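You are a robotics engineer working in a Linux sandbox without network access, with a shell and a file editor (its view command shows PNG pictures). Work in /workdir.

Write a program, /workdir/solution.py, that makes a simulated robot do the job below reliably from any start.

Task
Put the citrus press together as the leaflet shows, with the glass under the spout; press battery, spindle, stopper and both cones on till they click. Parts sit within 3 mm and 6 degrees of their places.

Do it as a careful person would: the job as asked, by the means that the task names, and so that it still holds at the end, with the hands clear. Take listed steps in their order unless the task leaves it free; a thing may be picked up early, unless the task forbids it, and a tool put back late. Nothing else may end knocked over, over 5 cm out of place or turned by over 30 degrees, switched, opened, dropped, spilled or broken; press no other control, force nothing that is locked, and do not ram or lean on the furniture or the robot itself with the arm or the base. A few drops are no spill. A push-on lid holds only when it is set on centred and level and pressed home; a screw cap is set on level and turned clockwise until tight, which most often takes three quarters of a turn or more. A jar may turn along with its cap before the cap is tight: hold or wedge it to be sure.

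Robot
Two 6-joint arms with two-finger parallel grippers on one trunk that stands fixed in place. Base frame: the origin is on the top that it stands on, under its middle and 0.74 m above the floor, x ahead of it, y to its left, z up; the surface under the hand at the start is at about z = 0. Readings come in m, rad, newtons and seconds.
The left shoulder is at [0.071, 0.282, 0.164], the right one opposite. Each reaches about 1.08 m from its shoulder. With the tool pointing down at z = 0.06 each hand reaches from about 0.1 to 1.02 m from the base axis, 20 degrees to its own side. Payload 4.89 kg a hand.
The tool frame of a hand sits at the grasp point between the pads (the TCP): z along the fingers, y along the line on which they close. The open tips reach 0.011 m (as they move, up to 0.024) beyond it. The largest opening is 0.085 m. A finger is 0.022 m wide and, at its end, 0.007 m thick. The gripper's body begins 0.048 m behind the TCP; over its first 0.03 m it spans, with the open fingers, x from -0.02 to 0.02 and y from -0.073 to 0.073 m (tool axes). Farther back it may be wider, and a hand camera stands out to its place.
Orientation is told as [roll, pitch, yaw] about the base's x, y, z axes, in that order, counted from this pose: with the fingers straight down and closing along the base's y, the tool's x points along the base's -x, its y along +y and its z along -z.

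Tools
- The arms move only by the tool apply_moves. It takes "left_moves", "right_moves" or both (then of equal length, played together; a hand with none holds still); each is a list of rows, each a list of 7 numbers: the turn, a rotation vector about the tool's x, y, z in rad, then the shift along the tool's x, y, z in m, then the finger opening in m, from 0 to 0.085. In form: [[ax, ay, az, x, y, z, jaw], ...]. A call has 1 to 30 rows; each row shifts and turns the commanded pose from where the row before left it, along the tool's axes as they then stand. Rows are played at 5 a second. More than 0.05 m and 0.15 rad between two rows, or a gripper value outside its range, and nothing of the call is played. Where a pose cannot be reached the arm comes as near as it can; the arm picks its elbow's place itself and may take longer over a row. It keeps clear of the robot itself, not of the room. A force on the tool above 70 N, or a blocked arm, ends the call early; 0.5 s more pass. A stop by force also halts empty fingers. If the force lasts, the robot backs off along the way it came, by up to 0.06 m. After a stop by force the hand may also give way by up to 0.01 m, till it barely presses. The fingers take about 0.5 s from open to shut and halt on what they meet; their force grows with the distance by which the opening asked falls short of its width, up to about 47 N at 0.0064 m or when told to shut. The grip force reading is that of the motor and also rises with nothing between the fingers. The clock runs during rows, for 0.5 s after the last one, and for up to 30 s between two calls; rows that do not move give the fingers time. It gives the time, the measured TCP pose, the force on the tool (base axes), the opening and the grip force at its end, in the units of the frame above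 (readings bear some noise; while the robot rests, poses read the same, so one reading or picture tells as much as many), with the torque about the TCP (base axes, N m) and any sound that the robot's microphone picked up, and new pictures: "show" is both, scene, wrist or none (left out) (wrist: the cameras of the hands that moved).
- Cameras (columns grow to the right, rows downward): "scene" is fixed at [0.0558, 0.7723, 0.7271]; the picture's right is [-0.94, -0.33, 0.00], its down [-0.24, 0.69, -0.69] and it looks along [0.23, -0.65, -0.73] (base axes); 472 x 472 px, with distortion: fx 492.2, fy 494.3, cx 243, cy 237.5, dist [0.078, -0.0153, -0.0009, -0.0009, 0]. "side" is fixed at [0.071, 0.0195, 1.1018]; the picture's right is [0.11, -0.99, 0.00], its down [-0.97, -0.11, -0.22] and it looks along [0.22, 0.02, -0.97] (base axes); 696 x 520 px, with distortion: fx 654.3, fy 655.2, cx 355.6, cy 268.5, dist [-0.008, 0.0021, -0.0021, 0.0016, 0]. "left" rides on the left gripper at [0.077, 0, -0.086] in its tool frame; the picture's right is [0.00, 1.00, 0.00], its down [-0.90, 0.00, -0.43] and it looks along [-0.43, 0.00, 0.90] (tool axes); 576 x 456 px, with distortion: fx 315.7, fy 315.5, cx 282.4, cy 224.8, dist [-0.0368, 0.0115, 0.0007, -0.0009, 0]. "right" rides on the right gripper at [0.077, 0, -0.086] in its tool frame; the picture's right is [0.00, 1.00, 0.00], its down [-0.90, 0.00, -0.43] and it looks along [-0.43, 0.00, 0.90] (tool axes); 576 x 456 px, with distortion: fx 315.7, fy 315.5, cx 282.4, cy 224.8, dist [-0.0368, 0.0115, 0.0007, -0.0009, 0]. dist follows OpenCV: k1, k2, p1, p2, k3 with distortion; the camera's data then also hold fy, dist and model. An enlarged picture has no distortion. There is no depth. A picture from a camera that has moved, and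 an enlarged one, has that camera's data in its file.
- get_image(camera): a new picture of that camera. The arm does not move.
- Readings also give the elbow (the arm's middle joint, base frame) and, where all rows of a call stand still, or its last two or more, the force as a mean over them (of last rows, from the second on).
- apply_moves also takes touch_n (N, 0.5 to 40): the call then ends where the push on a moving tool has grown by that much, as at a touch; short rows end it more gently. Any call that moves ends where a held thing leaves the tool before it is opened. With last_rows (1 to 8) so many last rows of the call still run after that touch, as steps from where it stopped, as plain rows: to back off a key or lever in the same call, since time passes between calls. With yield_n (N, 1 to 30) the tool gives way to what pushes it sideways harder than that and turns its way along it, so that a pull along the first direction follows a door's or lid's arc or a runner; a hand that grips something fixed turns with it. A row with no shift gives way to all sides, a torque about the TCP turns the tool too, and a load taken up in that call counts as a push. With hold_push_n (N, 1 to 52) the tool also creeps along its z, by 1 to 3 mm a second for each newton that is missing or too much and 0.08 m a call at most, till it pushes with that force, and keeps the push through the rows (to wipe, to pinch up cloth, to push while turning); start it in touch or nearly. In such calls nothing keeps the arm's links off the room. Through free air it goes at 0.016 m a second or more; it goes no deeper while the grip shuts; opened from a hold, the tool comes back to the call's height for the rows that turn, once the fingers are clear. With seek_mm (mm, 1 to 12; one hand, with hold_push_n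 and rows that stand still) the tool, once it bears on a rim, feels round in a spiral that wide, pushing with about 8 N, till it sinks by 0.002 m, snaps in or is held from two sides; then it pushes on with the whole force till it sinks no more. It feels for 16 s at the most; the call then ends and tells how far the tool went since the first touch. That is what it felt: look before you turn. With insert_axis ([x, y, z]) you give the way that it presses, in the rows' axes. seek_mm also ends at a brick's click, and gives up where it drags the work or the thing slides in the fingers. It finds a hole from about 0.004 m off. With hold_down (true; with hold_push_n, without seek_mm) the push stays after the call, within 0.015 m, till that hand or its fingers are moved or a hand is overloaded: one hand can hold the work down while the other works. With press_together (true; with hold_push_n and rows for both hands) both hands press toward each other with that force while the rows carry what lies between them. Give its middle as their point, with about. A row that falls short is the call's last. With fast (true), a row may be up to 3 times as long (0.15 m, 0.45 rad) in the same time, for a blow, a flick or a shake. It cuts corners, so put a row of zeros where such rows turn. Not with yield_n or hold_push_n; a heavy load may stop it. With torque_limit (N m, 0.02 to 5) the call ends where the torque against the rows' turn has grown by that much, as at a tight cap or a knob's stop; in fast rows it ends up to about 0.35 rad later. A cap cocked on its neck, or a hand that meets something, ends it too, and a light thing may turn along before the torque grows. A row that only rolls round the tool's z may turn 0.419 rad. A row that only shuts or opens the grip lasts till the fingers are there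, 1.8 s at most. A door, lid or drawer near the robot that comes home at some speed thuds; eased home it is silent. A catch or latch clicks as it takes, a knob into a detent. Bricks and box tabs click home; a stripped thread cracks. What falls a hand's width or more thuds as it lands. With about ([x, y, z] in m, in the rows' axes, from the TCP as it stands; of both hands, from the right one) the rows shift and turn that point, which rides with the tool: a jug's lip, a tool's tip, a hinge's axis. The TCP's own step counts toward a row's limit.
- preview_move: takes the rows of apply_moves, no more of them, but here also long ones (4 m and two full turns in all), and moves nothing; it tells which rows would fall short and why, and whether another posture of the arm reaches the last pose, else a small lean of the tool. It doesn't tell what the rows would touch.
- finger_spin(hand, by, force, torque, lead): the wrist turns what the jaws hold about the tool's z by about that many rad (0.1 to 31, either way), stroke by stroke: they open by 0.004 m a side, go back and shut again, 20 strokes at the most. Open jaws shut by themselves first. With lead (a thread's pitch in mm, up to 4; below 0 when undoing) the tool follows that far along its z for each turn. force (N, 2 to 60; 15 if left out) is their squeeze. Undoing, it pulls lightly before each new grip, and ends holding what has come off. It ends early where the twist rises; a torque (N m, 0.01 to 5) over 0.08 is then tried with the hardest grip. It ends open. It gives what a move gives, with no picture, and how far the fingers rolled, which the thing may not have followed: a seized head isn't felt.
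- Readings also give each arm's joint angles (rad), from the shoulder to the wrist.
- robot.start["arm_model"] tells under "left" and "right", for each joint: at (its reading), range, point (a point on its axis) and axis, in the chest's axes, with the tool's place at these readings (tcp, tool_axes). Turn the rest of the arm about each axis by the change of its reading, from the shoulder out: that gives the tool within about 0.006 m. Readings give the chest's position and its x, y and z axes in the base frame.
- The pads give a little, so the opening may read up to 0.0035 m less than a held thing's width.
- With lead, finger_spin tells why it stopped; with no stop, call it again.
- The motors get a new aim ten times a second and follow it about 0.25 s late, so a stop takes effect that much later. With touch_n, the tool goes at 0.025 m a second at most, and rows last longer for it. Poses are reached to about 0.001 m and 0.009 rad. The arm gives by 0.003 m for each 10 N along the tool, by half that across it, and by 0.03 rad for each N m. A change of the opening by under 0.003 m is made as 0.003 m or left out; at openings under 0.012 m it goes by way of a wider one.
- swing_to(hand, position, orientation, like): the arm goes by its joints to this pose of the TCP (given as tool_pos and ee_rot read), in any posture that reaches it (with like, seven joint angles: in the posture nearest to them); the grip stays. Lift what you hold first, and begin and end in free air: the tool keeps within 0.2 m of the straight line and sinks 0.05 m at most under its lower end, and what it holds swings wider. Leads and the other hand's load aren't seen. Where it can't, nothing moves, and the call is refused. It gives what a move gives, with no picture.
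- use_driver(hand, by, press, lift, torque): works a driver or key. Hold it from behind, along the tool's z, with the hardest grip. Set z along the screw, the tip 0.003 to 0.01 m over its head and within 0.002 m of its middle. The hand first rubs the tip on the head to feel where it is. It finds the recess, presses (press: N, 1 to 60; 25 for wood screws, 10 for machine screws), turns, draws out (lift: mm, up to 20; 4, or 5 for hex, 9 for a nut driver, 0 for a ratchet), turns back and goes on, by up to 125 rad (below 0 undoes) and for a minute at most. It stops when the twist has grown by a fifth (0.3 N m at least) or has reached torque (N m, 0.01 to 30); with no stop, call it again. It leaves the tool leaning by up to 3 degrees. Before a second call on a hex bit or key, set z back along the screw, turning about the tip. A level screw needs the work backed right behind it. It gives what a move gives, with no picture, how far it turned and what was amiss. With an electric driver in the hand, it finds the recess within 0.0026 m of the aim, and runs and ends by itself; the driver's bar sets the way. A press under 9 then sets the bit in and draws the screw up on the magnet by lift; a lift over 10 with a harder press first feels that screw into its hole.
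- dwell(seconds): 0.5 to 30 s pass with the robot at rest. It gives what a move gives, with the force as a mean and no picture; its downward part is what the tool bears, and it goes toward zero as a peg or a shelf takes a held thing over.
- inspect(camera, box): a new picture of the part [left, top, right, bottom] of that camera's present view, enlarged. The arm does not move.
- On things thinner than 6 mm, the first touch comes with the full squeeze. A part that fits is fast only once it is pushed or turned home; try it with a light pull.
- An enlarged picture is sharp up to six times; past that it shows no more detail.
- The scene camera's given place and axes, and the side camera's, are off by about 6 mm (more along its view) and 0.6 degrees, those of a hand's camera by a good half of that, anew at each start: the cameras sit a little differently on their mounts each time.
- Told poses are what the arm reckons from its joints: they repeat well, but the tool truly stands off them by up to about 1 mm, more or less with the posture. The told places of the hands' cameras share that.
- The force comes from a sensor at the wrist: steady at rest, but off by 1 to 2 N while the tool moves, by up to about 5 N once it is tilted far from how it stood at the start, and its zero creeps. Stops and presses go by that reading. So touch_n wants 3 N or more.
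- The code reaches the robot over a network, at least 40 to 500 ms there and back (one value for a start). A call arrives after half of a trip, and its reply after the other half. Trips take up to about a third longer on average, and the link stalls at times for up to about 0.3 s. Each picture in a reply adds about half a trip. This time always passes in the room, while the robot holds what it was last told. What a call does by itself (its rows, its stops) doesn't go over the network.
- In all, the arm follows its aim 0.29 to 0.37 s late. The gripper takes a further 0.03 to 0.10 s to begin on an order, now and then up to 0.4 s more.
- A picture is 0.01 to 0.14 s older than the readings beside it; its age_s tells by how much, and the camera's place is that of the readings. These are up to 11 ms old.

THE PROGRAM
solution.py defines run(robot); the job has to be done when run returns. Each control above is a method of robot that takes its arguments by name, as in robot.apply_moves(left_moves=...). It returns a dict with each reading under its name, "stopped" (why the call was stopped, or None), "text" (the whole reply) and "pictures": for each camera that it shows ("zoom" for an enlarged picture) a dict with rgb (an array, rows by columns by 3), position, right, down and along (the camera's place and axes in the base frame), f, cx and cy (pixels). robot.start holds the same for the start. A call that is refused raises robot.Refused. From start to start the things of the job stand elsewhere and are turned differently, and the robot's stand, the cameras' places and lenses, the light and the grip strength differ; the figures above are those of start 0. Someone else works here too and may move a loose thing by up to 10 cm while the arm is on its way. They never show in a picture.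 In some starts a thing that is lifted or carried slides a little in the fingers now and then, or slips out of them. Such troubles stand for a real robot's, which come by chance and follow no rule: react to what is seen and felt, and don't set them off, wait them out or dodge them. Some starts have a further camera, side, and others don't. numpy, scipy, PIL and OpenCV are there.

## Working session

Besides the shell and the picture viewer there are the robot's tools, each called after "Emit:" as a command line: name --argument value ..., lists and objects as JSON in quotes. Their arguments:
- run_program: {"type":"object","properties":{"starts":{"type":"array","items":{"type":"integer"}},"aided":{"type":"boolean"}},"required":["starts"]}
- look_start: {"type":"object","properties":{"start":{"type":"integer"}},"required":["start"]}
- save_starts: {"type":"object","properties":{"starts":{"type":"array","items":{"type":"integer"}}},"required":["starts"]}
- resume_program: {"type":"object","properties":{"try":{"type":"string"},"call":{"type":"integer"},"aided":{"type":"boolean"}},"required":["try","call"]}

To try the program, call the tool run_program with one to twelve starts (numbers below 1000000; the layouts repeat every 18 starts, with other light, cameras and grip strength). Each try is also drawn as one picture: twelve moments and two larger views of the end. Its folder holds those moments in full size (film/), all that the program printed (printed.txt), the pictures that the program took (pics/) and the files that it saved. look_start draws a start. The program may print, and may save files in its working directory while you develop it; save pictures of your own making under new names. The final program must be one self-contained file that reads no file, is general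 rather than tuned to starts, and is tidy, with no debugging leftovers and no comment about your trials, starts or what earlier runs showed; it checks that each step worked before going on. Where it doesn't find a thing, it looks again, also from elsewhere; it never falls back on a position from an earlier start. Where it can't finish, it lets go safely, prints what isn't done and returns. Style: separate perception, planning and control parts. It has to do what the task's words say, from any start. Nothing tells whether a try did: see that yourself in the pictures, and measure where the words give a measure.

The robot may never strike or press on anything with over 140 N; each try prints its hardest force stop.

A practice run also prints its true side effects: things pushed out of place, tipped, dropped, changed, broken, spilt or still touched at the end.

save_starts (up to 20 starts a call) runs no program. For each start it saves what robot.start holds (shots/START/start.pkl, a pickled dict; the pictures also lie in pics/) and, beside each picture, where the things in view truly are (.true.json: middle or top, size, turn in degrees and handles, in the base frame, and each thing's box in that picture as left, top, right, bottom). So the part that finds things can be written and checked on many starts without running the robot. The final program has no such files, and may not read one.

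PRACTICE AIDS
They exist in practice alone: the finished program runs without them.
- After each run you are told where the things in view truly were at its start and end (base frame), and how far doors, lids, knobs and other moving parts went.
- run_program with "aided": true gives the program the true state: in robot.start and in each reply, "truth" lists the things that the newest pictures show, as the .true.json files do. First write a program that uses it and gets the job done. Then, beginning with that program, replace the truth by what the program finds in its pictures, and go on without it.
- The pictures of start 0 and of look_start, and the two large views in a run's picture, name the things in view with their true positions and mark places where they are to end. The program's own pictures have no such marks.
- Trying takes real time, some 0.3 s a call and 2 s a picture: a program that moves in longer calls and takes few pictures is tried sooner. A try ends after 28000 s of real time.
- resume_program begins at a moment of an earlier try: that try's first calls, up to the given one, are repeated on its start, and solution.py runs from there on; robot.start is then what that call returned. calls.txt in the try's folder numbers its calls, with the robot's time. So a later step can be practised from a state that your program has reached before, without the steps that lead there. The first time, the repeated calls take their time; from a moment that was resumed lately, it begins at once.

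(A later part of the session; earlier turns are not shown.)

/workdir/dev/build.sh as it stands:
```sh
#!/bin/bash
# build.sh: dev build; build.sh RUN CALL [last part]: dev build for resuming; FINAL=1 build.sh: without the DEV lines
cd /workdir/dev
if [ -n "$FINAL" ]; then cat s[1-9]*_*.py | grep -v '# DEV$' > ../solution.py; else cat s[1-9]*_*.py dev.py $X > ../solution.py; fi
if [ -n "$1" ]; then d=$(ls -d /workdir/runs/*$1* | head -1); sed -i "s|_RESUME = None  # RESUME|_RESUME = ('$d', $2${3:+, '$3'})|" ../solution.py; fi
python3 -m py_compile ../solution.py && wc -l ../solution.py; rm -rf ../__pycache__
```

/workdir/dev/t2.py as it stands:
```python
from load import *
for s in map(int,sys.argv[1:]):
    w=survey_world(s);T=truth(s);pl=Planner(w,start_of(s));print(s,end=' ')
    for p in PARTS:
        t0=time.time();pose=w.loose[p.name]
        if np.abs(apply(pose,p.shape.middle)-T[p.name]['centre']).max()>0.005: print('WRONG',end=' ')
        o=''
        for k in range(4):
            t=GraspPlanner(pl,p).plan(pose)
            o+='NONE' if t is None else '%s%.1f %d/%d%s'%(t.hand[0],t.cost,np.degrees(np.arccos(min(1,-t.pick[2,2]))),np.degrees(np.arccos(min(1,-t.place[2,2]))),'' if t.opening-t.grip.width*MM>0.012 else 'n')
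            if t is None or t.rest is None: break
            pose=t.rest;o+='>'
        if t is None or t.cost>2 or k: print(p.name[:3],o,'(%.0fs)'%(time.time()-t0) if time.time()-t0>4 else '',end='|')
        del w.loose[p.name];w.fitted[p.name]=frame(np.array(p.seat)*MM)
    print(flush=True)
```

```bash
cd /workdir/dev && cat s5_control.py s6_scout.py
```

```text
# ======================================================================================
# Control: the arms with their grippers and cameras
# ======================================================================================

class Setback(Exception):
    """A step didn't go as planned; it may be tried again."""


class Arm:
    ROW_SHIFT, ROW_TURN = 0.048, 0.145

    def __init__(self, robot, hand, chain):
        self.robot, self.hand, self.chain = robot, hand, chain
        self.mount, self.lens = Mount(), robot.start["pictures"][hand]
        self.picture_size = np.array(self.lens["rgb"].shape[1::-1], float)
        self.jaw, self.load = JAW_MAX, None
        self.heard_click = False
        self.note(robot.start)
        self.aim = self.pose

    def note(self, reply):
        turn = Rotation.from_euler("xyz", reply[f"{self.hand}_ee_rot"]).as_matrix()
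        self.pose = frame(reply[f"{self.hand}_tool_pos"], turn @ DOWN)
        self.joints = np.delete(np.array(reply[f"{self.hand}_joint angles"], float), 2)
        self.force = np.array(reply[f"{self.hand}_force"], float)
        self.opening, self.squeeze = reply[f"{self.hand}_opening"], reply[f"{self.hand}_grip_force"]
        self.heard_click |= any(word in str(reply.get("heard")) for word in ("snap", "click"))
        return reply

    def play(self, poses, **options):
        """Command a run of tool poses, one a row. Returns why it was stopped, or None."""
        for first in range(0, len(poses), 30):
            rows = []
            for pose in poses[first:first + 30]:
                step = inv(self.aim) @ pose
                rows.append([*rotvec(step[:3, :3]).tolist(), *step[:3, 3].tolist(), float(self.jaw)])
                self.aim = pose
            reply = self.note(self.robot.apply_moves(**{f"{self.hand}_moves": rows}, **options))
            trace(self, rows, options, reply)  # DEV
            if "left the tool" in str(reply["stopped"]):
                self.load = None
            distance, angle = gap(self.aim, self.pose)
            if reply["stopped"] or distance > 0.02 or angle > 0.1:
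                self.aim = self.pose
                return reply["stopped"] or "the arm fell short"
        return None

    def line(self, goal, step=ROW_SHIFT, **options):
        distance, angle = gap(self.aim, goal)
        count = max(1, math.ceil(distance / step), math.ceil(angle / self.ROW_TURN))
        return self.play([between(self.aim, goal, (k + 1) / count) for k in range(count)], **options)

    def feel(self, goal, force=6.0, step=5 * MM):
        """Go straight to goal, slowly, and stop at a touch."""
        return self.line(goal, step, touch_n=force)

    def push_down(self, force, **options):
        """Bear straight down with a force, from a touch."""
        return self.play([self.aim] * 4, hold_push_n=force, insert_axis=(-self.aim[2, :3]).tolist(), **options)

    def follow(self, postures, goal):
        """Go through postures by the joints and end at the tool pose goal."""
        corners = [self.joints, *postures]
        fine = self.chain.forward(np.concatenate([np.linspace(a, b, 2 + int(np.abs(b - a).max() / 0.008))
                                                  for a, b in zip(corners, corners[1:])]))
        poses = [self.aim]
        for last, pose in zip(fine, [*fine[1:], goal]):
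            distance, angle = gap(poses[-1], pose)
            if distance > self.ROW_SHIFT or angle > self.ROW_TURN:
                poses.append(last)
        return self.play(poses[1:] + [goal])

    def set_jaw(self, opening):
        self.jaw = min(max(opening, 0.0), JAW_MAX)
        return self.play([self.aim] * 2)

    def rest(self):
        """Stand still until the readings are steady."""
        self.play([self.aim] * 2)
        self.aim = self.pose

    def above(self, pose):
        return self.pose[2, 3] - pose[2, 3]

    def grips(self, grip):
        """Whether the fingers bear on something as wide as this grip."""
        return self.squeeze > 6 and self.opening > 1.5 * MM and abs(self.opening - grip.width * MM) < 4.5 * MM

    def picture(self, low, high, masked):
        """An enlarged picture that holds the pixels from low to high."""
        span = self.picture_size * max(((high - low) / self.picture_size).max(), 0.25)
        corner = np.clip((low + high - span) / 2, 0, self.picture_size - span)
        reply = self.robot.inspect(camera=self.hand, box=[int(v) for v in (*corner, *(corner + span))])
        return View(reply["pictures"]["zoom"], self.mount, self.pose, masked)

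    def look_wide(self):
        """A picture of all that the fingers leave open."""
        self.rest()
        masked = [(finger_shape(self.opening), self.pose)]
        if self.load:
            masked.append((self.load.part.shape, self.pose @ self.load.in_tool))
        return self.picture(self.picture_size * [0.16, 0], self.picture_size * [0.83, 0.667], masked)

    def look(self, points, fingers_masked=True):
        """A picture that just holds these points."""
        self.rest()
        local = apply(inv(self.pose @ self.mount.pose), points)
        pixels = local[:, :2] / np.maximum(local[:, 2:], 0.02) * self.lens["f"] + [self.lens["cx"], self.lens["cy"]]
        low, high = np.clip([pixels.min(0) - 22, pixels.max(0) + 22], 0, self.picture_size)
        return self.picture(low, high, [(finger_shape(self.opening), self.pose)] * fingers_masked)


class Rig:
    """Both arms, and their moves through free air. One works while the other is parked."""

    def __init__(self, robot, world):
        self.planner = Planner(world, robot.start)
        self.arms = {hand: Arm(robot, hand, self.planner.chains[hand]) for hand in HANDS}

    @property
    def loaded(self):
        """The arm that holds a part, or None."""
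        return next((arm for arm in self.arms.values() if arm.load), None)

    def go(self, arm, goal):
        other = self.arms[other_hand(arm.hand)]
        posture = arm.chain.inverse(goal)[0]
        route = None if np.isnan(posture[0]) else self.planner.route(
            arm.hand, arm.joints, posture, arm.opening, arm.load, other.joints)
        if route is None:
            raise Setback("there is no free way for the arm")
        stop = arm.follow(route, goal)
        if stop:
            self.planner.world.caution = min(self.planner.world.caution + 0.01, 0.03)
            raise Setback(stop)

    def unfold(self):
        """Take both arms from where they start, high over the table, to their parking places."""
        for arm in self.arms.values():
            arm.line(shifted(arm.pose, 0.1 * Z))
        for arm in self.arms.values():
            arm.follow([PARKED], arm.chain.forward(PARKED)[0])

    def park(self, arm):
        if effort(arm.joints, PARKED) > 0.1:
            self.go(arm, arm.chain.forward(PARKED)[0])

    def take_turn(self, hand):
        self.park(self.arms[other_hand(hand)])
        return self.arms[hand]


# ======================================================================================
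# Looking round: where to take pictures, and what they tell of the table
# ======================================================================================

# Where the left camera looks for an overview: y of the target, azimuth, elevation, distance.
STATIONS = ((0.26, 180, 85, 0.48), (0.26, 105, 73, 0.47), (0.26, 265, 62, 0.47), (0.26, 180, 106, 0.48),
            (0.0, 180, 80, 0.48), (0.0, 92, 60, 0.47))
SEARCH_ORDER = ("small cone", "large cone", "battery", "seal ring", "stopper", "collector", "sieve", "drip dish",
                "dust cover", "spindle", "glass")


class Scout:
    def __init__(self, rig, world):
        self.rig, self.world = rig, world
        self.surveys = 0

    def overview(self, hand):
        """Wide pictures of one half of the table and its middle, from other places each time."""
        arm, side, views = self.rig.take_turn(hand), 1 if hand == "left" else -1, []
        if not arm.load:
            arm.jaw = JAW_MAX
        veer, nearer = ((0, 0), (25, 0.05), (-25, 0.08))[self.surveys % 3]
        for y, azimuth, elevation, distance in STATIONS:
            target = np.array([0.32, y if side > 0 or not y else -y - 0.07, 0])
            tool = looking_at(target, side * math.radians(azimuth + veer), math.radians(elevation), distance - nearer)
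            if self.rig.planner.posture_slack(hand, tool, self.world.obstacles())[1][0] > 0:
                self.rig.go(arm, tool)
                views.append(arm.look_wide())
                if not arm.mount.anchored and not arm.load:
                    arm.mount.anchor(arm.look(apply(arm.pose, PAD_EDGES.points), fingers_masked=False))
        if not self.surveys:
            arm.mount.align(views)
        return views

    def survey(self):
        """Look over the whole table and bring all that is known of it up to date."""
        world = self.world
        views = [view for hand in HANDS for view in self.overview(hand)]
        keep(views, "survey")  # DEV
        self.surveys += 1
        base = Fit(frame(), 0.0) if world.base is None else fit(BASE, world.base, views, LEVEL, world.hiders(BASE))
        if base.score < 1.5 * SURE:
            base = max(base, find_base(views), key=lambda f: f.score)
        log("base", base.score, where(base.pose))  # DEV
        if base.score < SURE:
            raise Setback("the base isn't to be seen")
        world.base = base.pose
        world.boards = find_boards(views, world.press())
        world.leaflet = find_leaflet(views, world.press())
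        world.right_end = min([world.right_end, find_right_end(views) + 0.012]
                              + [board[1, 3] - 0.36 for board in world.boards])
        earlier, world.loose = world.loose, {}
        for name, pose in earlier.items():
            found = settle(PART[name], pose, views, world.hiders())
            if found.score > 1.25 * SURE:
                world.loose[name] = found.pose
        held = self.rig.loaded.load.part.name if self.rig.loaded else None
        for name in SEARCH_ORDER:
            if name == "spindle":
                world.sockets = []
                world.sockets = find_sockets(views, world.hiders(), world.boards)
            if name != held and name not in world.loose and name not in world.fitted:
                found = find_part(PART[name], views, world.hiders())
                log(name, found.score, where(found.pose))  # DEV
                if found.score > 0.7 * SURE:
                    world.loose[name] = found.pose
        world.current = True

    def examine(self, arm, shape, pose, count=2, distance=0.19):
        """Close pictures of a shape from different sides."""
        views = []
        for tool in self.rig.planner.viewpoints(arm.hand, arm.joints, shape, pose, count, distance + shape.radius / 2,
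                                                arm.opening, self.world.hiders(shape)):
            self.rig.go(arm, tool)
            views.append(arm.look(apply(pose, shape.points)))
        return views

    def measure(self, arm, part, pose):
        """Look closely at a loose part. Unless it plainly lies as thought, other ways of lying are tried."""
        views, hiders = self.examine(arm, part.shape, pose), self.world.hiders(part.shape)
        found = settle(part, pose, views, hiders)
        if views and found.score < CERTAIN and apply(pose, part.shape.points)[:, 2].min() < 0.02:
            place = apply(pose, part.shape.middle)
            found = max(found, find_part(part, views, hiders, around(place, 0.04), enough=CERTAIN), key=lambda f: f.score)
        log("close look", found.score, where(found.pose), change(pose, found.pose))  # DEV
        snap(views, [(part.shape, found.pose)], part.name + " look")  # DEV
        return found

    def search(self, arm, part, place):
        """Look for a part round the place where it last was, and on the press. Tells whether it was found."""
        world, reach = self.world, 0.14
        patch = Shape(cylinder(reach / MM, 0, 40))
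        views = self.examine(arm, patch, frame([*place[:2], 0]), 3, 0.26)
        found = find_part(part, views, world.hiders(), around(place, reach + 0.02), enough=CERTAIN)
        if found.score < 1.25 * SURE and np.linalg.norm(world.base[:2, 3] - place[:2]) < reach:
            found = max(found, self.on_the_press(part, views), key=lambda f: f.score)
        log("search", found.score, where(found.pose))  # DEV
        snap(views, [(part.shape, found.pose)], part.name + " search")  # DEV
        if found.score > SURE and misplacement(part, inv(world.base) @ found.pose)[0] < 8 * MM:
            world.fitted[part.name] = inv(world.base) @ found.pose
        elif found.score > SURE:
            world.loose[part.name] = found.pose
        return found.score > SURE

    def on_the_press(self, part, views):
        """The best guess at a part that has fallen into its seat, or onto the press."""
        world, hiders = self.world, self.world.hiders()
        seat = seat_pose(part, world.base)
        fits = [fit(part.shape, shifted(seat, share * part.entry * MM * Z), views, ASKEW, hiders) for share in (0, 0.5, 1)]
        tops = [PART[name].seat[2] + 3 for name in ("collector", "sieve") if name in world.fitted]
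        floors = [((0, 0, max(tops + [100])), 0.06), ((100, 0, 21 if "glass" in world.fitted else 14), 0.035)]
        for middle, reach in floors:
            middle = apply(world.base, np.array(middle) * MM)
            fits.append(find_part(part, views, hiders, around(middle, reach), middle[2]))
        return max(fits, key=lambda f: f.score)

    def follow_base(self, views, hiders=()):
        """Measure the base anew in pictures that show some of it."""
        world = self.world
        found = refit(BASE, shifted(world.base, -world.base[2, 3] * Z), views, freedom((1.5, 1.5, 0.4), (0, 0, 0.7)),
                      freedom((6, 6, 0), (0, 0, 4)), [*world.hiders(BASE), *hiders])
        log("base", found.score, found.count, change(world.base, found.pose))  # DEV
        if found.count > 20 and found.score < 0.7 * SURE:
            world.current = False
            raise Setback("the base isn't where it was")
        world.base = found.pose

    def follow_load(self, arm, view):
        """Measure anew how the part lies in the fingers."""
        load, axes = arm.load, view.tool[:3, :3]
        found = refit(load.part.shape, view.tool @ load.in_tool, [view], freedom((1, 0.6, 0.7), (1, 2, 1), axes),
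                      freedom((5, 1, 5), (3, 10, 4), axes))
        log("in hand", found.score, found.count, change(load.in_tool, inv(view.tool) @ found.pose))  # DEV
        seen = found.score > 0.7 * SURE
        if not arm.grips(load.transfer.grip) and (arm.squeeze < 3 or not seen):
            snap([view], [(load.part.shape, found.pose)], "lost")  # DEV
            arm.load = None
            raise Setback("it is no longer in the hand")
        if seen:
            load.in_tool = inv(view.tool) @ found.pose

    def seat(self, part, views, hiders):
        """The part's seat, centred on the part that takes it as the views show that."""
        world = self.world
        self.follow_base(views, hiders)
        seat = seat_pose(part, world.base)
        if part.onto == "base":
            return seat
        taker = PART[part.onto]
        found = fit(taker.shape, world.base @ world.fitted[taker.name], views, freedom((1, 1, 0.5), (0, 0, 1)),
                    [*world.hiders(taker.shape), *hiders])
        log(taker.name, found.score, found.count, change(world.base @ world.fitted[taker.name], found.pose))  # DEV
        if found.score > SURE:
            seat[:2, 3] = apply(found.pose, (np.array(part.seat) - taker.seat) * MM)[:2]
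        return seat

    def check_fitted(self, arm, part):
        """Measure how a part sits on the press. Tells whether it is there at all."""
        world = self.world
        seat = frame(np.array(part.seat) * MM)
        shown = Shape(cylinder(max(part.shape.radius / MM, 45), 0, part.height / MM), clear=(0,))
        views = self.examine(arm, shown, world.base @ seat)
        self.follow_base(views)
        hiders = world.hiders(part.shape)
        found = refit(part.shape, world.base @ world.fitted[part.name], views, freedom((1, 1, 2), (1, 1, 2)),
                      freedom((4, 4, 6), (7, 7, 5)), hiders)
        world.fitted[part.name] = inv(world.base) @ found.pose
        log("seated", found.score, where(world.fitted[part.name]))  # DEV
        snap(views, [(part.shape, found.pose), (BASE, world.base)], part.name + " seated")  # DEV
        return found.score > 1.15 * SURE
```

```bash
cd /workdir/dev && cat s7_job.py
```

```text
# ======================================================================================
# The job
# ======================================================================================

MOST_SETBACKS = 9                       # for one part


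class Job:
    def __init__(self, robot):
        self.world = World()
        self.rig = Rig(robot, self.world)
        self.scout = Scout(self.rig, self.world)
        self.done = []
        self.last_seen = None           # the arm that last had the part in view, and the part's place
        self.misses = 0                 # how often the part has failed to go in

    def grasp_planner(self, part):
        return GraspPlanner(self.rig.planner, part)

    # ---- taking a part

    def lose_sight(self, arm, part):
        self.last_seen = arm, self.world.loose.pop(part.name)[:3, 3]
        return Setback("it isn't where it was")

    def plan_closely(self, part):
        """Look at a loose part from nearby, with the hand that is to take it, and plan the transfer."""
        world = self.world
        transfer = self.grasp_planner(part).plan(world.loose[part.name])
        arm = self.rig.take_turn(transfer.hand if transfer else HANDS[int(world.loose[part.name][1, 3] < 0)])
        arm.jaw = JAW_MAX
        found = self.scout.measure(arm, part, world.loose[part.name])
        if found.score < SURE:
            raise self.lose_sight(arm, part)
        world.loose[part.name] = found.pose
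        planner = self.grasp_planner(part)
        transfer = planner.plan(found.pose, [arm.hand]) or planner.plan(found.pose, [other_hand(arm.hand)])
        if transfer is None:
            raise Setback("there is no way to take it")
        log("plan", show_transfer(transfer))  # DEV
        return transfer

    def pick(self, part):
        world, transfer = self.world, self.plan_closely(part)
        arm, pose, grip = self.rig.take_turn(transfer.hand), world.loose[part.name], transfer.grip
        world.shunned.append((arm.hand, transfer.pick))
        arm.jaw = transfer.opening
        self.rig.go(arm, backed(transfer.pick, APPROACH))
        view = arm.look(apply(pose, part.shape.points))
        check = refit(part.shape, pose, [view], freedom((1, 1, 0.3), (0, 0, 1)), freedom((6, 6, 0), (0, 0, 10)),
                      world.hiders(part.shape))
        log("pre-grasp", check.score, change(pose, check.pose))  # DEV
        snap([view], [(part.shape, check.pose)], part.name + " pre")  # DEV
        if check.score < 0.7 * SURE:
            raise self.lose_sight(arm, part)
        if np.linalg.norm(apply(check.pose, part.shape.points) - apply(pose, part.shape.points), axis=1).mean() > 4 * MM:
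            world.loose[part.name] = check.pose
            raise Setback("it has been moved")
        grasp = check.pose @ inv(pose) @ transfer.pick
        arm.feel(grasp)
        if gap(arm.pose, grasp)[0] > 3 * MM:
            arm.line(backed(grasp, APPROACH), 0.012)
            raise Setback("the fingers don't get to it")
        arm.set_jaw((grip.width - grip.squeeze) * MM)
        if not arm.grips(grip):
            arm.set_jaw(transfer.opening)
            arm.line(backed(grasp, APPROACH), 0.012)
            raise Setback("the fingers didn't close on it")
        world.shunned.pop()
        planned, in_tool = inv(transfer.pick) @ pose, inv(arm.pose) @ check.pose
        arm.load = Load(part, shifted(in_tool, (planned - in_tool)[1, 3] * Y), transfer, planned)
        self.last_seen = arm, world.loose.pop(part.name)[:3, 3]
        stop = arm.line(raised(grasp, RISE * Z), 0.008) or arm.line(lifted(grasp), 0.015)
        if stop:
            raise Setback(stop)

    # ---- bringing it on

    def bring(self, arm):
        """Take a held part to its seat or to a rest, by a new plan if the old one no longer holds."""
        load = arm.load
        if not load.as_planned:
            transfer = self.grasp_planner(load.part).onward(load, seat_allowed=self.misses % 3 < 2)
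            if transfer is None:
                self.put_back(arm)
                raise Setback("there is no way on with this grasp")
            log("new plan", show_transfer(transfer))  # DEV
            load.transfer, load.planned = transfer, load.in_tool
        try:
            self.insert(arm) if load.transfer.rest is None else self.put_down(arm)
        except Setback:
            if load.as_planned:
                self.world.shunned.append((arm.hand, load.transfer.place))
            load.planned = None
            self.last_seen = arm, apply(arm.pose, load.in_tool[:3, 3])
            raise

    def look_at_load(self, arm, *more):
        """A picture of the held part and of more points; it tells anew how the part lies in the fingers."""
        view = arm.look(np.concatenate([apply(arm.pose @ arm.load.in_tool, arm.load.part.shape.points), *more]))
        if arm.load is None:
            raise Setback("it is no longer in the hand")
        self.scout.follow_load(arm, view)
        return view

    def tool_for(self, arm, seat):
        """The tool pose, turned least from the present one, that has the held part in its seat."""
        part, held = arm.load.part, arm.pose @ arm.load.in_tool
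        if part.turns_over and held[2, 2] < 0:
            held = held @ frame(part.height * Z, DOWN)
        if part.symmetry:
            goal = min(alike_poses(part, seat), key=lambda pose: gap(pose, held)[1])
        else:
            goal = frame(seat[:3, 3], rot(turn_between(held[:3, 2], seat[:3, 2])) @ held[:3, :3])
        return goal @ inv(held) @ arm.pose

    def insert(self, arm):
        world, load, part = self.world, arm.load, arm.load.part
        high, hover, clear = way_in(part, world.base)
        self.rig.go(arm, raised(load.transfer.place, high))
        above, views = arm.aim, []
        try:
            for offset in (hover, clear):
                views.append(self.look_at_load(arm, apply(seat_pose(part, world.base), part.shape.points * [1, 1, 0]),
                                               apply(world.base, BASE.solids[2].corners())))
                loads = [(load.part.shape, view.tool @ load.in_tool) for view in views]
                seat = self.scout.seat(part, views, loads)
                snap(views[-1:], world.press() + loads[-1:], part.name + " hover")  # DEV
                if not load.as_planned:
                    raise Setback("it has slid in the fingers")
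                goal = self.tool_for(arm, seat)
                goal = raised(goal, drop_offset(part, goal, seat))
                if arm.feel(raised(goal, offset)):
                    raise Setback("it met something on its way in")
            self.lower(arm, part, goal)
            if part.onto != "base":
                self.straighten(arm, raised(goal, (seat_pose(part, world.base) - seat)[:3, 3]))
            if part.clicks:
                self.press(arm, goal)
            if arm.load is None and not arm.heard_click:
                raise Setback("it is no longer in the hand")
        except Setback:
            arm.line(shifted(arm.aim, max(above[2, 3] - arm.aim[2, 3] - 0.03, 0) * Z), 0.01)
            arm.line(above, 0.015)
            raise
        world.fitted[part.name] = inv(world.base) @ seat
        if part.clicks and arm.heard_click:
            self.done.append(part.name)
        self.let_go(arm)
        if part.drop:
            self.centre(part, (goal - seat)[:3, 3])

    def lower(self, arm, part, goal):
        """From just over its seat, feel the held part in."""
        def caught():
            return arm.load and not arm.heard_click and arm.above(goal) > max(2.0, part.entry / 2) * MM

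        arm.heard_click, bottom = False, raised(goal, (0 if part.drop else -8) * MM * Z)
        arm.feel(bottom, 6, 3 * MM)
        log("touch at", (arm.pose - goal)[:3, 3] / MM, "force", arm.force)  # DEV
        if caught() and part.clicks:
            arm.feel(bottom, 11, 2 * MM)
            log("firmer at", (arm.pose - goal)[:3, 3] / MM, "force", arm.force)  # DEV
        if caught():
            arm.push_down(20 if part.clicks else 9, seek_mm=min(4 + 2 * self.misses, 8))
            log("seek at", (arm.pose - goal)[:3, 3] / MM, arm.heard_click)  # DEV
        if caught():
            self.misses += 1
            raise Setback("it doesn't go in")

    def straighten(self, arm, goal):
        """With the held part, draw the loose one that takes it to its proper place on the base."""
        shift = (goal - arm.pose)[:3, 3] * [1, 1, 0]
        if arm.load and np.linalg.norm(shift) > MM:
            arm.aim = arm.pose
            arm.feel(shifted(arm.aim, shift + 0.5 * MM * Z), 4, MM)
            log("straighten", shift / MM, "to", (arm.pose - goal)[:3, 3] / MM)  # DEV

    def press(self, arm, goal):
        """Press the held part down, harder each time, till it clicks."""
        for force in (15, 25, 36):
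            if arm.load and not arm.heard_click and arm.above(goal) > -7 * MM:
                arm.feel(shifted(arm.aim, -(arm.above(goal) + (6 + 0.35 * force) * MM) * Z), force, 2 * MM)
                log("press", force, "at", (arm.pose - goal)[:3, 3] / MM, "force", arm.force, arm.heard_click)  # DEV

    def let_go(self, arm):
        release = arm.load.transfer.grip.release if arm.load else arm.opening + 8 * MM
        arm.load = None
        arm.set_jaw(release)
        arm.line(backed(arm.aim, APPROACH), 0.012)

    def set_down(self, arm, goal):
        """Lower the held part from above to the tool pose goal, till it bears, and leave it there."""
        load = arm.load
        arm.line(raised(goal, RISE * Z), 0.015)
        arm.feel(raised(goal, -5 * MM * Z), 4, 3 * MM)
        log("down at", (arm.pose - goal)[:3, 3] / MM, "force", arm.force)  # DEV
        self.world.loose[load.part.name] = arm.pose @ load.in_tool
        self.misses += self.misses % 3 == 2
        self.let_go(arm)

    def put_down(self, arm):
        load = arm.load
        self.rig.go(arm, raised(load.transfer.place, LIFT * Z))
        view = self.look_at_load(arm)
        snap([view], [(load.part.shape, view.tool @ load.in_tool)], load.part.name + " held")  # DEV
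        if not load.as_planned:
            raise Setback("it has slid in the fingers")
        self.set_down(arm, self.tool_for(arm, load.transfer.rest))

    def put_back(self, arm):
        """Leave the held part where it was taken from."""
        pick = arm.load.transfer.pick
        self.rig.go(arm, lifted(pick))
        self.set_down(arm, pick)

    # ---- making sure of it

    def press_home(self, part):
        """Press a part that stands in its seat with the shut fingertips. Tells whether it clicked."""
        pose = self.world.base @ self.world.fitted[part.name]
        plan = self.grasp_planner(part).pressing(apply(pose, part.height * Z))
        if plan is None:
            raise Setback("there is no way to press it")
        arm, tool = self.rig.take_turn(plan[0]), plan[1]
        arm.jaw = 0.0
        self.rig.go(arm, raised(tool, APPROACH * Z))
        arm.rest()
        arm.heard_click = False
        if arm.feel(raised(tool, -0.012 * Z), 6, 3 * MM):
            for force in (32, 42, 52):
                if not arm.heard_click:
                    arm.push_down(force)
                    log("fingertips", force, "at", (arm.pose - tool)[:3, 3] / MM, arm.force, arm.heard_click)  # DEV
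        arm.line(raised(tool, APPROACH * Z), 0.012)
        return arm.heard_click

    def centre(self, part, side):
        """Close the fingers round a part that hangs off its seat toward a side, so that it slips home."""
        world, narrow = self.world, 2 * part.shape.high[0] + MM
        seat, wide = seat_pose(part, world.base), narrow + 0.028
        plan = self.grasp_planner(part).centring(seat, side * [1, 1, 0], wide, narrow)
        if plan is None:
            raise Setback("there is no way to centre it")
        arm, tool = self.rig.take_turn(plan[0]), plan[1]
        arm.jaw = wide
        self.rig.go(arm, raised(tool, LIFT * Z))
        view = arm.look(apply(world.base, BASE.solids[2].corners()))
        self.scout.follow_base([view])
        snap([view], world.press(), part.name + " centre")  # DEV
        tool = raised(tool, (seat_pose(part, world.base) - seat)[:3, 3])
        if not arm.feel(tool):
            for opening in (narrow + 0.016, narrow + 0.01, narrow + 0.005, narrow, narrow + 0.012):
                arm.set_jaw(opening)
        arm.line(raised(tool, LIFT * Z), 0.012)

    def secure(self, part):
        """See that a part that was left on the press sits right, or else have it taken off again."""
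        world, arm = self.world, self.last_seen[0]
        arm = self.rig.take_turn(arm.hand)
        if not self.scout.check_fitted(arm, part):
            self.last_seen = arm, (world.base @ world.fitted.pop(part.name))[:3, 3]
            raise Setback("it isn't in its seat")
        aside, up, angle = misplacement(part, world.fitted[part.name])
        if part.clicks and aside < 3 * MM and up < part.entry * MM / 2 and angle < 8:
            if not self.press_home(part):
                raise Setback("it doesn't click")
        elif part.drop and (angle > 4 or up > 2.5 * MM):
            pose = world.base @ world.fitted[part.name]
            lean = pose[:3, 2] * np.sign(pose[2, 2])
            self.centre(part, apply(pose, part.shape.middle) - world.base[:3, 3] + 0.02 * lean)
            raise Setback("it sat askew")
        elif aside > 2.3 * MM or abs(up) > 3 * MM or angle > 4:
            world.loose[part.name] = world.base @ world.fitted.pop(part.name)
            raise Setback("it sits askew")
        self.done.append(part.name)

    # ---- the order of things

    def find(self, part):
        arm, place = self.last_seen or (None, None)
        if arm is None or not self.scout.search(self.rig.take_turn(arm.hand), part, place):
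            self.world.current = False
            raise Setback("it isn't to be seen")

    def step(self, part):
        if not self.world.current:
            self.scout.survey()
        elif self.rig.loaded:
            self.bring(self.rig.take_turn(self.rig.loaded.hand))
        elif part.name in self.world.fitted:
            self.secure(part)
        elif part.name in self.world.loose:
            self.pick(part)
        else:
            self.find(part)

    def assemble(self, part):
        """Bring one part on. Tells whether that worked."""
        log("=====", part.name)  # DEV
        setbacks = 0
        for _ in range(5 * MOST_SETBACKS):
            if part.name in self.done or setbacks > MOST_SETBACKS:
                break
            try:
                checkpoint(self)  # DEV
                self.step(part)
            except Setback as setback:
                print(f"{part.name}: {str(setback)[:90]}")
                log("SETBACK", setback)  # DEV
                setbacks += 1
        self.last_seen, self.misses = None, 0
        self.world.shunned, self.world.caution = [], 0.0
        return part.name in self.done

    def withdraw(self):
        """Leave the hands empty and clear of the press."""
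        for arm in sorted(self.rig.arms.values(), key=lambda arm: arm.load is None):
            try:
                if arm.load:
                    self.put_back(arm)
                self.rig.park(arm)
            except Setback as setback:
                print(f"The {arm.hand} arm stays where it is: {setback}")


def run(robot):
    robot = Counting(robot)  # DEV
    job = Job(robot)
    restore(job)  # DEV
    job.rig.unfold()
    for part in PARTS:
        if not job.assemble(part):
            break
    job.withdraw()
    missing = [part.name for part in PARTS if part.name not in job.done]
    print("Not put on: " + ", ".join(missing) if missing else "The press is put together.")
    finish_dev(job)  # DEV
```

```bash
cd /workdir/dev; sleep 120; cat /tmp/t2a.txt /tmp/t2b.txt; ps aux | grep t2.py | head -4
```

```text
18 bat r9.2 40/40>r3.7 30/59>r0.8 10/10 (39s)|dri r3.0 8/8 |spi r12.7 20/14>l8.0 26/70 (27s)|sea l6.9 22/42 |
19 bat r6.8 61/19 |dri r3.0 8/7 |spi l10.8 15/3>r6.6 45/50 (26s)|sea l7.7 42/42 |
20 bat r5.1 19/70 |dri l3.2 7/7 |spi l10.0 3/4>r7.8 26/70 (23s)|sea l7.4 18/42 |
21 bat l6.7 20/20>r4.9 39/50 (12s)|dri l3.4 8/7 |spi l17.5 36/34n>l8.2 26/70 (26s)|sea l8.2 36/36 |
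22 bat r8.0 30/30>r5.0 40/50 (11s)|dri l3.8 8/7 |spi l8.0 26/70 (9s)|sea l8.7 25/36 |
23 bat r4.1 39/50 |dri l4.6 16/15 |spi l7.1 35/70 (8s)|sea r8.9 48/48 |
24 dri l7.1 10/24>r3.1 8/7 (5s)|spi l6.8 26/70 (9s)|sea l6.6 22/42 |
27 bat r2.9 30/59>r0.7 10/10 (9s)|dri l6.9 8/24>l3.5 8/8 (5s)|spi r7.1 25/70 (9s)|sea l7.8 36/36 |sto l14.1 29/60>r6.4 29/59 (32s)|
28 bat r5.0 30/59 |dri l8.4 20/32>r4.2 16/15 (6s)|spi l6.2 46/50 (9s)|sea l7.7 42/42 |
29 dri l3.4 8/7 |spi l6.4 45/50 (9s)|sea l7.8 36/36 |
30 bat r9.5 0/0>r7.7 39/50 (11s)|dri r3.1 7/8 |spi l11.9 2/14>r8.4 26/70 (23s)|sea l6.7 22/42 |
31 bat r4.1 40/50 (4s)|dri r3.4 7/7 |spi l9.8 3/4>r7.8 26/70 (23s)|sea l6.9 22/42 |sto l16.0 40/50>l6.0 30/59 (9s)|
32 bat r7.8 0/0>l5.1 59/29 (14s)|dri l3.9 7/7 |spi r7.2 26/70n (9s)|sea l7.8 36/36 |sma r3.1 12/24 |
33 bat l3.5 19/70>r0.8 10/10 (10s)|dri l3.8 7/7 |spi r14.8 25/70n (15s)|sea l7.7 17/42 |
34 bat r7.0 19/70n>r0.6 10/10 (10s)|dri l3.4 8/7 |spi r6.5 25/70 (8s)|sea l7.8 36/36 |
agent     6784  0.0  0.1   5260  4180 ?        S    21:24   0:00 /bin/bash ./r t2.py 18 19 20 21 22 23 24 25 26
agent     6786  0.0  0.1   5260  4144 ?        S    21:24   0:00 /bin/bash ./r t2.py 27 28 29 30 31 32 33 34 35
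```

```bash
cd /workdir/dev && sleep 100; tail -n 2 /tmp/t2a.txt /tmp/t2b.txt; ./build.sh; grep -n "MOST_SETBACKS =" ../solution.py; cat dev.py
```

```text
==> /tmp/t2a.txt <==
25 bat r3.5 40/50>r0.7 10/10 (6s)|dri l3.2 7/7 |spi r15.3 29/70n (15s)|sea l7.8 36/36 |
26 bat r4.4 49/40 |dri l2.9 0/0 |spi l12.1 15/15>l6.7 26/70 (22s)|sea l8.0 36/36 |

==> /tmp/t2b.txt <==
34 bat r7.0 19/70n>r0.6 10/10 (10s)|dri l3.4 8/7 |spi r6.5 25/70 (8s)|sea l7.8 36/36 |
35 bat r6.9 0/0>r5.1 39/50 (15s)|dri l3.9 8/8 |spi r6.5 26/70 (8s)|sea l7.8 36/36 |
2313 ../solution.py
1908:MOST_SETBACKS = 9                       # for one part


import pickle, os, time as _time
np.set_printoptions(precision=2, suppress=True, linewidth=170)
_LOG = open("log.txt", "w", buffering=1); _TR = open("trace.txt", "w", buffering=1); _N = [0, 0, 0.0]; _T0 = _time.time()
_KEPT = open("kept.pkl", "wb"); _CK = open("states.pkl", "wb"); _RESUME = None  # RESUME
class Counting:
    def __init__(s, robot):
        s.robot = robot; s.start = robot.start; s.Refused = robot.Refused; s.reply = {k: v for k, v in robot.start.items() if k.startswith(("left_", "right_"))}
        if _RESUME:
            s.saved = next(st for st in reversed(unpickle(_RESUME[0] + "/states.pkl")) if st["call"] == _RESUME[1])
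            s.start = {**s.saved["start"], **{k: v for k, v in robot.start.items() if k != "pictures"}}; _N[1] = _RESUME[1]
            if "left_tool_pos" not in robot.start: s.start.update(s.saved["reply"])
    def __getattr__(s, k):
        def call(**a):
            r = getattr(s.robot, k)(**a); _N[1] += 1
            if "left_tool_pos" in r: s.reply = {k: v for k, v in r.items() if k.startswith(("left_", "right_"))}
            return r
        return call
def unpickle(f):
    out = []
    with open(f, "rb") as h:
        try:
            while True: out.append(pickle.load(h))
        except (EOFError, pickle.UnpicklingError): return out
def checkpoint(job):
    robot = job.rig.arms["left"].robot; arms = {}
    for h, a in job.rig.arms.items():
        l = a.load
        arms[h] = dict(mount=a.mount.pose, anchored=a.mount.anchored, jaw=a.jaw, aim=a.aim, load=l and dict(
            name=l.part.name, in_tool=l.in_tool, planned=l.planned,
            transfer={**l.transfer.__dict__, "grip": l.part.grips.index(l.transfer.grip)}))
    start = {k: v for k, v in robot.start.items() if k != "pictures"}
    start["pictures"] = {h: {**robot.start["pictures"][h], "rgb": np.zeros(robot.start["pictures"][h]["rgb"].shape[:2] + (0,))} for h in HANDS}
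    pickle.dump(dict(call=_N[1], start=start, reply=getattr(robot, "reply", {}), world=job.world.__dict__, arms=arms, done=job.done, surveys=job.scout.surveys,
                     last=job.last_seen and (job.last_seen[0].hand, job.last_seen[1])), _CK); _CK.flush(); log("@")
def restore(job):
    if not _RESUME: return
    st = job.rig.arms["left"].robot.saved; job.world.__dict__.update(st["world"]); job.done = st["done"]; job.scout.surveys = st["surveys"]
    job.last_seen = st["last"] and (job.rig.arms[st["last"][0]], st["last"][1]); job.rig.unfold = lambda: None
    for h, d in st["arms"].items():
        a = job.rig.arms[h]; a.mount.pose, a.mount.anchored, a.jaw, a.aim = d["mount"], d["anchored"], d["jaw"], d["aim"]; l = d["load"]
        if l:
            p = PART[l["name"]]
            a.load = Load(p, l["in_tool"], Transfer(**{**l["transfer"], "grip": p.grips[l["transfer"]["grip"]]}), l["planned"])
    if len(_RESUME) > 2:
        globals()["PARTS"] = PARTS[:[p.name for p in PARTS].index(_RESUME[2]) + 1]
def log(*a):
    print("%4d %5.0f" % (_N[1], _N[2]), *["%.2f" % x if isinstance(x, (float, np.floating)) else x for x in a], file=_LOG)
def trace(arm, rows, options, reply):
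    _N[2] = reply["time"]
    extra = {k: v for k, v in reply.items() if not k.startswith(("left", "right", "chest", "stopped ")) and k not in ("text", "pictures", "time") and v is not None}
    if "stopped" in extra: extra["stopped"] = extra["stopped"].replace("the force on the tool changed by as much as was asked; the commanded pose now lies on the row's line, as far along as the tool got", "touch")
    print(_N[1], arm.hand, len(rows), {k: v for k, v in options.items() if k != "insert_axis"}, "jaw %.1f open %.1f grip %.0f" % (arm.jaw / MM, arm.opening / MM, reply[arm.hand + "_grip_force"]),
          "pos", arm.pose[:3, 3] / MM, "err", (arm.pose - arm.aim)[:3, 3] / MM, "F", arm.force, extra or "", file=_TR)
    if not reply["stopped"] and gap(arm.aim, arm.pose)[0] > 0.012: print("   TEXT", reply["text"][:900].replace("\n", " | "), "ROWS", np.array(rows)[:6].round(3).tolist(), file=_TR)
def where(p): return "%s tilt %.1f yaw %.1f" % ((p[:3, 3] / MM).round(1), np.degrees(angle_between(p[:3, 2], Z)), np.degrees(heading(p[:3, 0])))
def change(a, b): return "d%s r%s" % (((b - a)[:3, 3] / MM).round(1), np.degrees(rotvec(b[:3, :3] @ a[:3, :3].T)).round(1))
def show_transfer(t): return "%s %.1f w%d open %.0f tilt %.0f/%.0f %s" % (t.hand, t.cost, t.grip.width, t.opening / MM, np.degrees(np.arccos(min(1, -t.pick[2, 2]))), np.degrees(np.arccos(min(1, -t.place[2, 2]))), "seat" if t.rest is None else "rest " + where(t.rest))
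def keep(views, label, things=()):
    pickle.dump(dict(label=label, call=_N[1], things=[(next((p.name for p in PART.values() if p.shape is s), "base" if s is BASE else "?"), T) for s, T in things],
                     views=[dict(png=cv2.imencode(".png", v.rgb)[1], f=v.focal, c=v.centre, mount=v.mount.pose, tool=v.tool, open=cv2.imencode(".png", v.open_area)[1]) for v in views]), _KEPT); _KEPT.flush()
def snap(views, things, label):
    keep(views, label, things)
    for v in views:
        im = v.rgb.copy(); im[v.open_area == 0] = im[v.open_area == 0] * 0.8 + [30, 0, 30]
        for sh, T in things:
            for p in v.outline(sh, T, max(0.0012, sh.radius / 35), [t for t in things if t[0] is not sh]).pixels:
                cv2.circle(im, (int(p[0] * 8), int(p[1] * 8)), 6, (0, 255, 0), -1, cv2.LINE_AA, 3)
        _N[0] += 1; cv2.imwrite("v%03d_%d_%s.jpg" % (_N[0], _N[1], label.replace(" ", "_")), im[::-1, ::-1, ::-1])
def finish_dev(job):
    log("real time", _time.time() - _T0)
```

Emit:
run_program --starts '[60,61,62,63,64,65]'

```text
start 60: the program ran to its end; ended at 859 s after 380 calls; force stops 0; side effects: none; picture: runs/026_start60/film.png
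truly, at the start (base frame, m): citrus press base middle [0.289, 0.019, 0.053], turned 157.0 degrees; drip dish middle [0.211, -0.3, 0.014], turned -163.0 degrees; juice glass middle [0.396, -0.386, 0.044], turned -47.0 degrees; seal ring middle [0.211, 0.224, 0.01], turned 0.0 degrees; juice collector middle [0.381, 0.291, 0.025], turned -176.0 degrees; pulp sieve middle [0.297, 0.415, 0.022], turned -176.0 degrees; dust cover middle [0.402, -0.191, 0.039], turned -90.0 degrees; battery middle [0.21, -0.193, 0.017], turned 180.0 degrees; drive spindle middle [0.283, 0.315, 0.016], turned 32.0 degrees; spout stopper middle [0.388, 0.156, 0.012], turned -3.0 degrees; small cone middle [0.225, -0.394, 0.027], turned -94.0 degrees; large cone middle [0.304, -0.301, 0.032], turned 174.0 degrees; citrus press leaflet middle [0.598, 0.1, 0.133], turned -88.0 degrees; citrus press parts board middle [0.34, -0.277, 0.004], turned -90.0 degrees; citrus press parts board middle [0.336, 0.343, 0.011], turned -86.0 degrees
truly, at the end (base frame, m): citrus press base middle [0.289, 0.019, 0.053], turned 157.0 degrees; drip dish middle [0.217, 0.051, 0.019], turned 88.0 degrees; juice glass middle [0.217, 0.05, 0.051], turned -16.0 degrees; seal ring middle [0.309, 0.012, 0.105], turned -40.0 degrees; juice collector middle [0.294, 0.018, 0.117], turned 158.0 degrees; pulp sieve middle [0.309, 0.011, 0.134], turned 81.0 degrees; dust cover middle [0.308, 0.012, 0.168], turned -69.0 degrees; battery middle [0.379, -0.018, 0.047], turned -22.0 degrees; drive spindle middle [0.309, 0.011, 0.119], turned 37.0 degrees; spout stopper middle [0.236, 0.042, 0.115], turned 30.0 degrees; small cone middle [0.309, 0.011, 0.145], turned 53.0 degrees; large cone middle [0.309, 0.011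, 0.153], turned -161.0 degrees
The press is put together.

start 61: the program ran to its end; ended at 775 s after 414 calls; force stops 0; side effects: none; picture: runs/026_start61/film.png
truly, at the start (base frame, m): citrus press base middle [0.32, -0.08, 0.053], turned -163.0 degrees; drip dish middle [0.256, -0.364, 0.015], turned -54.0 degrees; juice glass middle [0.454, -0.49, 0.044], turned 15.0 degrees; seal ring middle [0.217, 0.148, 0.013], turned 92.0 degrees; juice collector middle [0.378, 0.14, 0.025], turned 179.0 degrees; pulp sieve middle [0.383, 0.279, 0.022], turned -91.0 degrees; dust cover middle [0.402, -0.291, 0.039], turned -90.0 degrees; battery middle [0.224, -0.283, 0.018], turned -133.0 degrees; drive spindle middle [0.226, 0.225, 0.016], turned 16.0 degrees; spout stopper middle [0.28, 0.309, 0.02], turned -56.0 degrees; small cone middle [0.298, -0.245, 0.027], turned -115.0 degrees; large cone middle [0.365, -0.392, 0.032], turned -90.0 degrees; citrus press leaflet middle [0.626, -0.139, 0.133], turned -91.0 degrees; citrus press parts board middle [0.34, -0.377, 0.004], turned -90.0 degrees; citrus press parts board middle [0.337, 0.195, 0.011], turned -91.0 degrees
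truly, at the end (base frame, m): citrus press base middle [0.32, -0.08, 0.053], turned -163.0 degrees; drip dish middle [0.245, -0.102, 0.019], turned 115.0 degrees; juice glass middle [0.245, -0.102, 0.051], turned 75.0 degrees; seal ring middle [0.34, -0.074, 0.105], turned 24.0 degrees; juice collector middle [0.323, -0.078, 0.117], turned -164.0 degrees; pulp sieve middle [0.34, -0.074, 0.134], turned -145.0 degrees; dust cover middle [0.339, -0.074, 0.168], turned -58.0 degrees; battery middle [0.413, -0.053, 0.047], turned 16.0 degrees; drive spindle middle [0.34, -0.074, 0.119], turned 34.0 degrees; spout stopper middle [0.262, -0.095, 0.115], turned -69.0 degrees; small cone middle [0.34, -0.074, 0.145], turned -97.0 degrees; large cone middle [0.34, -0.074, 0.153], turned -35.0 degrees
The press is put together.

start 62: the program ran to its end; ended at 751 s after 383 calls; force stops 0; side effects: none; picture: runs/026_start62/film.png
truly, at the start (base frame, m): citrus press base middle [0.311, 0.065, 0.053], turned -90.0 degrees; drip dish middle [0.268, -0.252, 0.015], turned -90.0 degrees; juice glass middle [0.462, -0.337, 0.044], turned 169.0 degrees; seal ring middle [0.233, 0.41, 0.013], turned 98.0 degrees; juice collector middle [0.378, 0.303, 0.025], turned 179.0 degrees; pulp sieve middle [0.445, 0.465, 0.022], turned 143.0 degrees; dust cover middle [0.402, -0.141, 0.039], turned -90.0 degrees; battery middle [0.221, -0.337, 0.018], turned -143.0 degrees; drive spindle middle [0.246, 0.479, 0.016], turned -87.0 degrees; spout stopper middle [0.431, 0.178, 0.012], turned -124.0 degrees; small cone middle [0.222, -0.144, 0.027], turned -110.0 degrees; large cone middle [0.365, -0.242, 0.032], turned -90.0 degrees; citrus press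 leaflet middle [0.59, -0.006, 0.133], turned -89.0 degrees; citrus press parts board middle [0.34, -0.227, 0.004], turned -90.0 degrees
truly, at the end (base frame, m): citrus press base middle [0.311, 0.065, 0.053], turned -90.0 degrees; drip dish middle [0.312, -0.013, 0.019], turned 144.0 degrees; juice glass middle [0.311, -0.013, 0.051], turned -128.0 degrees; seal ring middle [0.311, 0.086, 0.105], turned 95.0 degrees; juice collector middle [0.311, 0.069, 0.117], turned -89.0 degrees; pulp sieve middle [0.311, 0.086, 0.134], turned 76.0 degrees; dust cover middle [0.311, 0.087, 0.168], turned -76.0 degrees; battery middle [0.311, 0.163, 0.047], turned 90.0 degrees; drive spindle middle [0.311, 0.086, 0.119], turned 83.0 degrees; spout stopper middle [0.312, 0.005, 0.115], turned -148.0 degrees; small cone middle [0.311, 0.086, 0.145], turned -98.0 degrees; large cone middle [0.311, 0.086, 0.153], turned -60.0 degrees
battery: there is no free way for the arm
battery: there is no free way for the arm
The press is put together.

start 63: the program ran to its end; ended at 826 s after 423 calls; force stops 0; side effects: none; picture: runs/026_start63/film.png
truly, at the start (base frame, m): citrus press base middle [0.313, -0.097, 0.053], turned -172.0 degrees; drip dish middle [0.213, -0.377, 0.014], turned 117.0 degrees; juice glass middle [0.449, -0.419, 0.044], turned 32.0 degrees; seal ring middle [0.288, 0.322, 0.013], turned -110.0 degrees; juice collector middle [0.377, 0.154, 0.025], turned 178.0 degrees; pulp sieve middle [0.454, 0.291, 0.022], turned -106.0 degrees; dust cover middle [0.405, -0.271, 0.039], turned -92.0 degrees; battery middle [0.285, -0.453, 0.018], turned -109.0 degrees; drive spindle middle [0.36, 0.317, 0.016], turned 139.0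 degrees; spout stopper middle [0.424, 0.025, 0.012], turned 123.0 degrees; small cone middle [0.305, -0.269, 0.027], turned -178.0 degrees; large cone middle [0.365, -0.371, 0.032], turned -92.0 degrees; citrus press leaflet middle [0.607, -0.057, 0.133], turned -90.0 degrees; citrus press parts board middle [0.338, 0.211, 0.011], turned -92.0 degrees; citrus press parts board middle [0.341, -0.355, 0.004], turned -92.0 degrees
truly, at the end (base frame, m): citrus press base middle [0.313, -0.097, 0.053], turned -172.0 degrees; drip dish middle [0.235, -0.108, 0.019], turned -30.0 degrees; juice glass middle [0.235, -0.109, 0.051], turned 90.0 degrees; seal ring middle [0.334, -0.094, 0.105], turned -140.0 degrees; juice collector middle [0.318, -0.096, 0.117], turned -170.0 degrees; pulp sieve middle [0.333, -0.094, 0.134], turned -159.0 degrees; dust cover middle [0.333, -0.094, 0.168], turned -50.0 degrees; battery middle [0.409, -0.083, 0.047], turned 9.0 degrees; drive spindle middle [0.334, -0.094, 0.119], turned -43.0 degrees; spout stopper middle [0.255, -0.107, 0.115], turned 72.0 degrees; small cone middle [0.334, -0.094, 0.145], turned -155.0 degrees; large cone middle [0.334, -0.094, 0.153], turned -36.0 degrees
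The press is put together.

start 64: the program ran to its end; ended at 757 s after 397 calls; force stops 0; side effects: none; picture: runs/026_start64/film.png
truly, at the start (base frame, m): citrus press base middle [0.361, -0.078, 0.053], turned -98.0 degrees; drip dish middle [0.206, -0.437, 0.013], turned -110.0 degrees; juice glass middle [0.455, -0.426, 0.044], turned -176.0 degrees; seal ring middle [0.228, 0.274, 0.013], turned 58.0 degrees; juice collector middle [0.371, 0.166, 0.025], turned 176.0 degrees; pulp sieve middle [0.462, 0.304, 0.022], turned -167.0 degrees; dust cover middle [0.403, -0.275, 0.039], turned -93.0 degrees; battery middle [0.378, -0.488, 0.018], turned 112.0 degrees; drive spindle middle [0.307, 0.299, 0.016], turned -51.0 degrees; spout stopper middle [0.243, 0.042, 0.012], turned -123.0 degrees; large cone middle [0.365, -0.392, 0.032], turned -90.0 degrees; citrus press leaflet middle [0.613, -0.043, 0.133], turned -86.0 degrees; citrus press parts board middle [0.334, 0.223, 0.011], turned -94.0 degrees; citrus press parts board middle [0.34, -0.377, 0.004], turned -90.0 degrees
truly, at the end (base frame, m): citrus press base middle [0.361, -0.078, 0.053], turned -98.0 degrees; drip dish middle [0.35, -0.157, 0.019], turned -159.0 degrees; juice glass middle [0.351, -0.155, 0.051], turned -105.0 degrees; seal ring middle [0.364, -0.057, 0.105], turned 26.0 degrees; juice collector middle [0.362, -0.073, 0.117], turned -98.0 degrees; pulp sieve middle [0.364, -0.057, 0.134], turned 139.0 degrees; dust cover middle [0.364, -0.057, 0.168], turned -56.0 degrees; battery middle [0.374, 0.019, 0.047], turned 83.0 degrees; drive spindle middle [0.364, -0.057, 0.119], turned 23.0 degrees; spout stopper middle [0.353, -0.136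, 0.115], turned 127.0 degrees; large cone middle [0.364, -0.057, 0.153], turned -36.0 degrees
battery: it isn't where it was
The press is put together.

start 65: the program ran to its end; ended at 612 s after 178 calls; force stops 0; side effects: none; picture: runs/026_start65/film.png
truly, at the start (base frame, m): citrus press base middle [0.297, -0.076, 0.053], turned 158.0 degrees; drip dish middle [0.243, -0.37, 0.015], turned -127.0 degrees; juice glass middle [0.455, -0.466, 0.044], turned 130.0 degrees; seal ring middle [0.243, 0.276, 0.013], turned 138.0 degrees; juice collector middle [0.38, 0.15, 0.025], turned -179.0 degrees; pulp sieve middle [0.4, 0.305, 0.022], turned -108.0 degrees; dust cover middle [0.402, -0.291, 0.039], turned -90.0 degrees; battery middle [0.27, -0.489, 0.04], turned -90.0 degrees; drive spindle middle [0.298, 0.243, 0.016], turned 23.0 degrees; spout stopper middle [0.257, 0.062, 0.02], turned -90.0 degrees; small cone middle [0.305, -0.242, 0.027], turned 92.0 degrees; large cone middle [0.204, -0.265, 0.03], turned -136.0 degrees; citrus press leaflet middle [0.587, -0.107, 0.133], turned -91.0 degrees; citrus press parts board middle [0.34, -0.377, 0.004], turned -90.0 degrees; citrus press parts board middle [0.338, 0.204, 0.011], turned -89.0 degrees
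truly, at the end (base frame, m): citrus press base middle [0.297, -0.076, 0.053], turned 158.0 degrees; drip dish middle [0.225, -0.046, 0.019], turned 10.0 degrees; juice glass middle [0.53, -0.464, 0.027], turned 91.0 degrees; seal ring middle [0.243, 0.276, 0.013], turned 138.0 degrees; juice collector middle [0.38, 0.15, 0.025], turned -179.0 degrees; pulp sieve middle [0.4, 0.305, 0.022], turned -108.0 degrees; dust cover middle [0.402, -0.291, 0.039], turned -90.0 degrees; battery middle [0.387, -0.113, 0.047], turned -22.0 degrees; drive spindle middle [0.298, 0.243, 0.016], turned 23.0 degrees; spout stopper middle [0.257, 0.062, 0.02], turned -90.0 degrees; small cone middle [0.305, -0.242, 0.027], turned 92.0 degrees; large cone middle [0.204, -0.265, 0.03], turned -136.0 degrees
glass: stopped in row 3 (right hand): the held thing left the tool; the commanded pose is now the
glass: there is no way to take it
glass: there is no way to take it
glass: there is no way to take it
glass: there is no way to take it
glass: there is no way to take it
glass: there is no way to take it
glass: there is no way to take it
glass: there is no way to take it
glass: there is no way to take it
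Not put on: glass, spindle, seal ring, collector, stopper, sieve, small cone, large cone, dust cover
```

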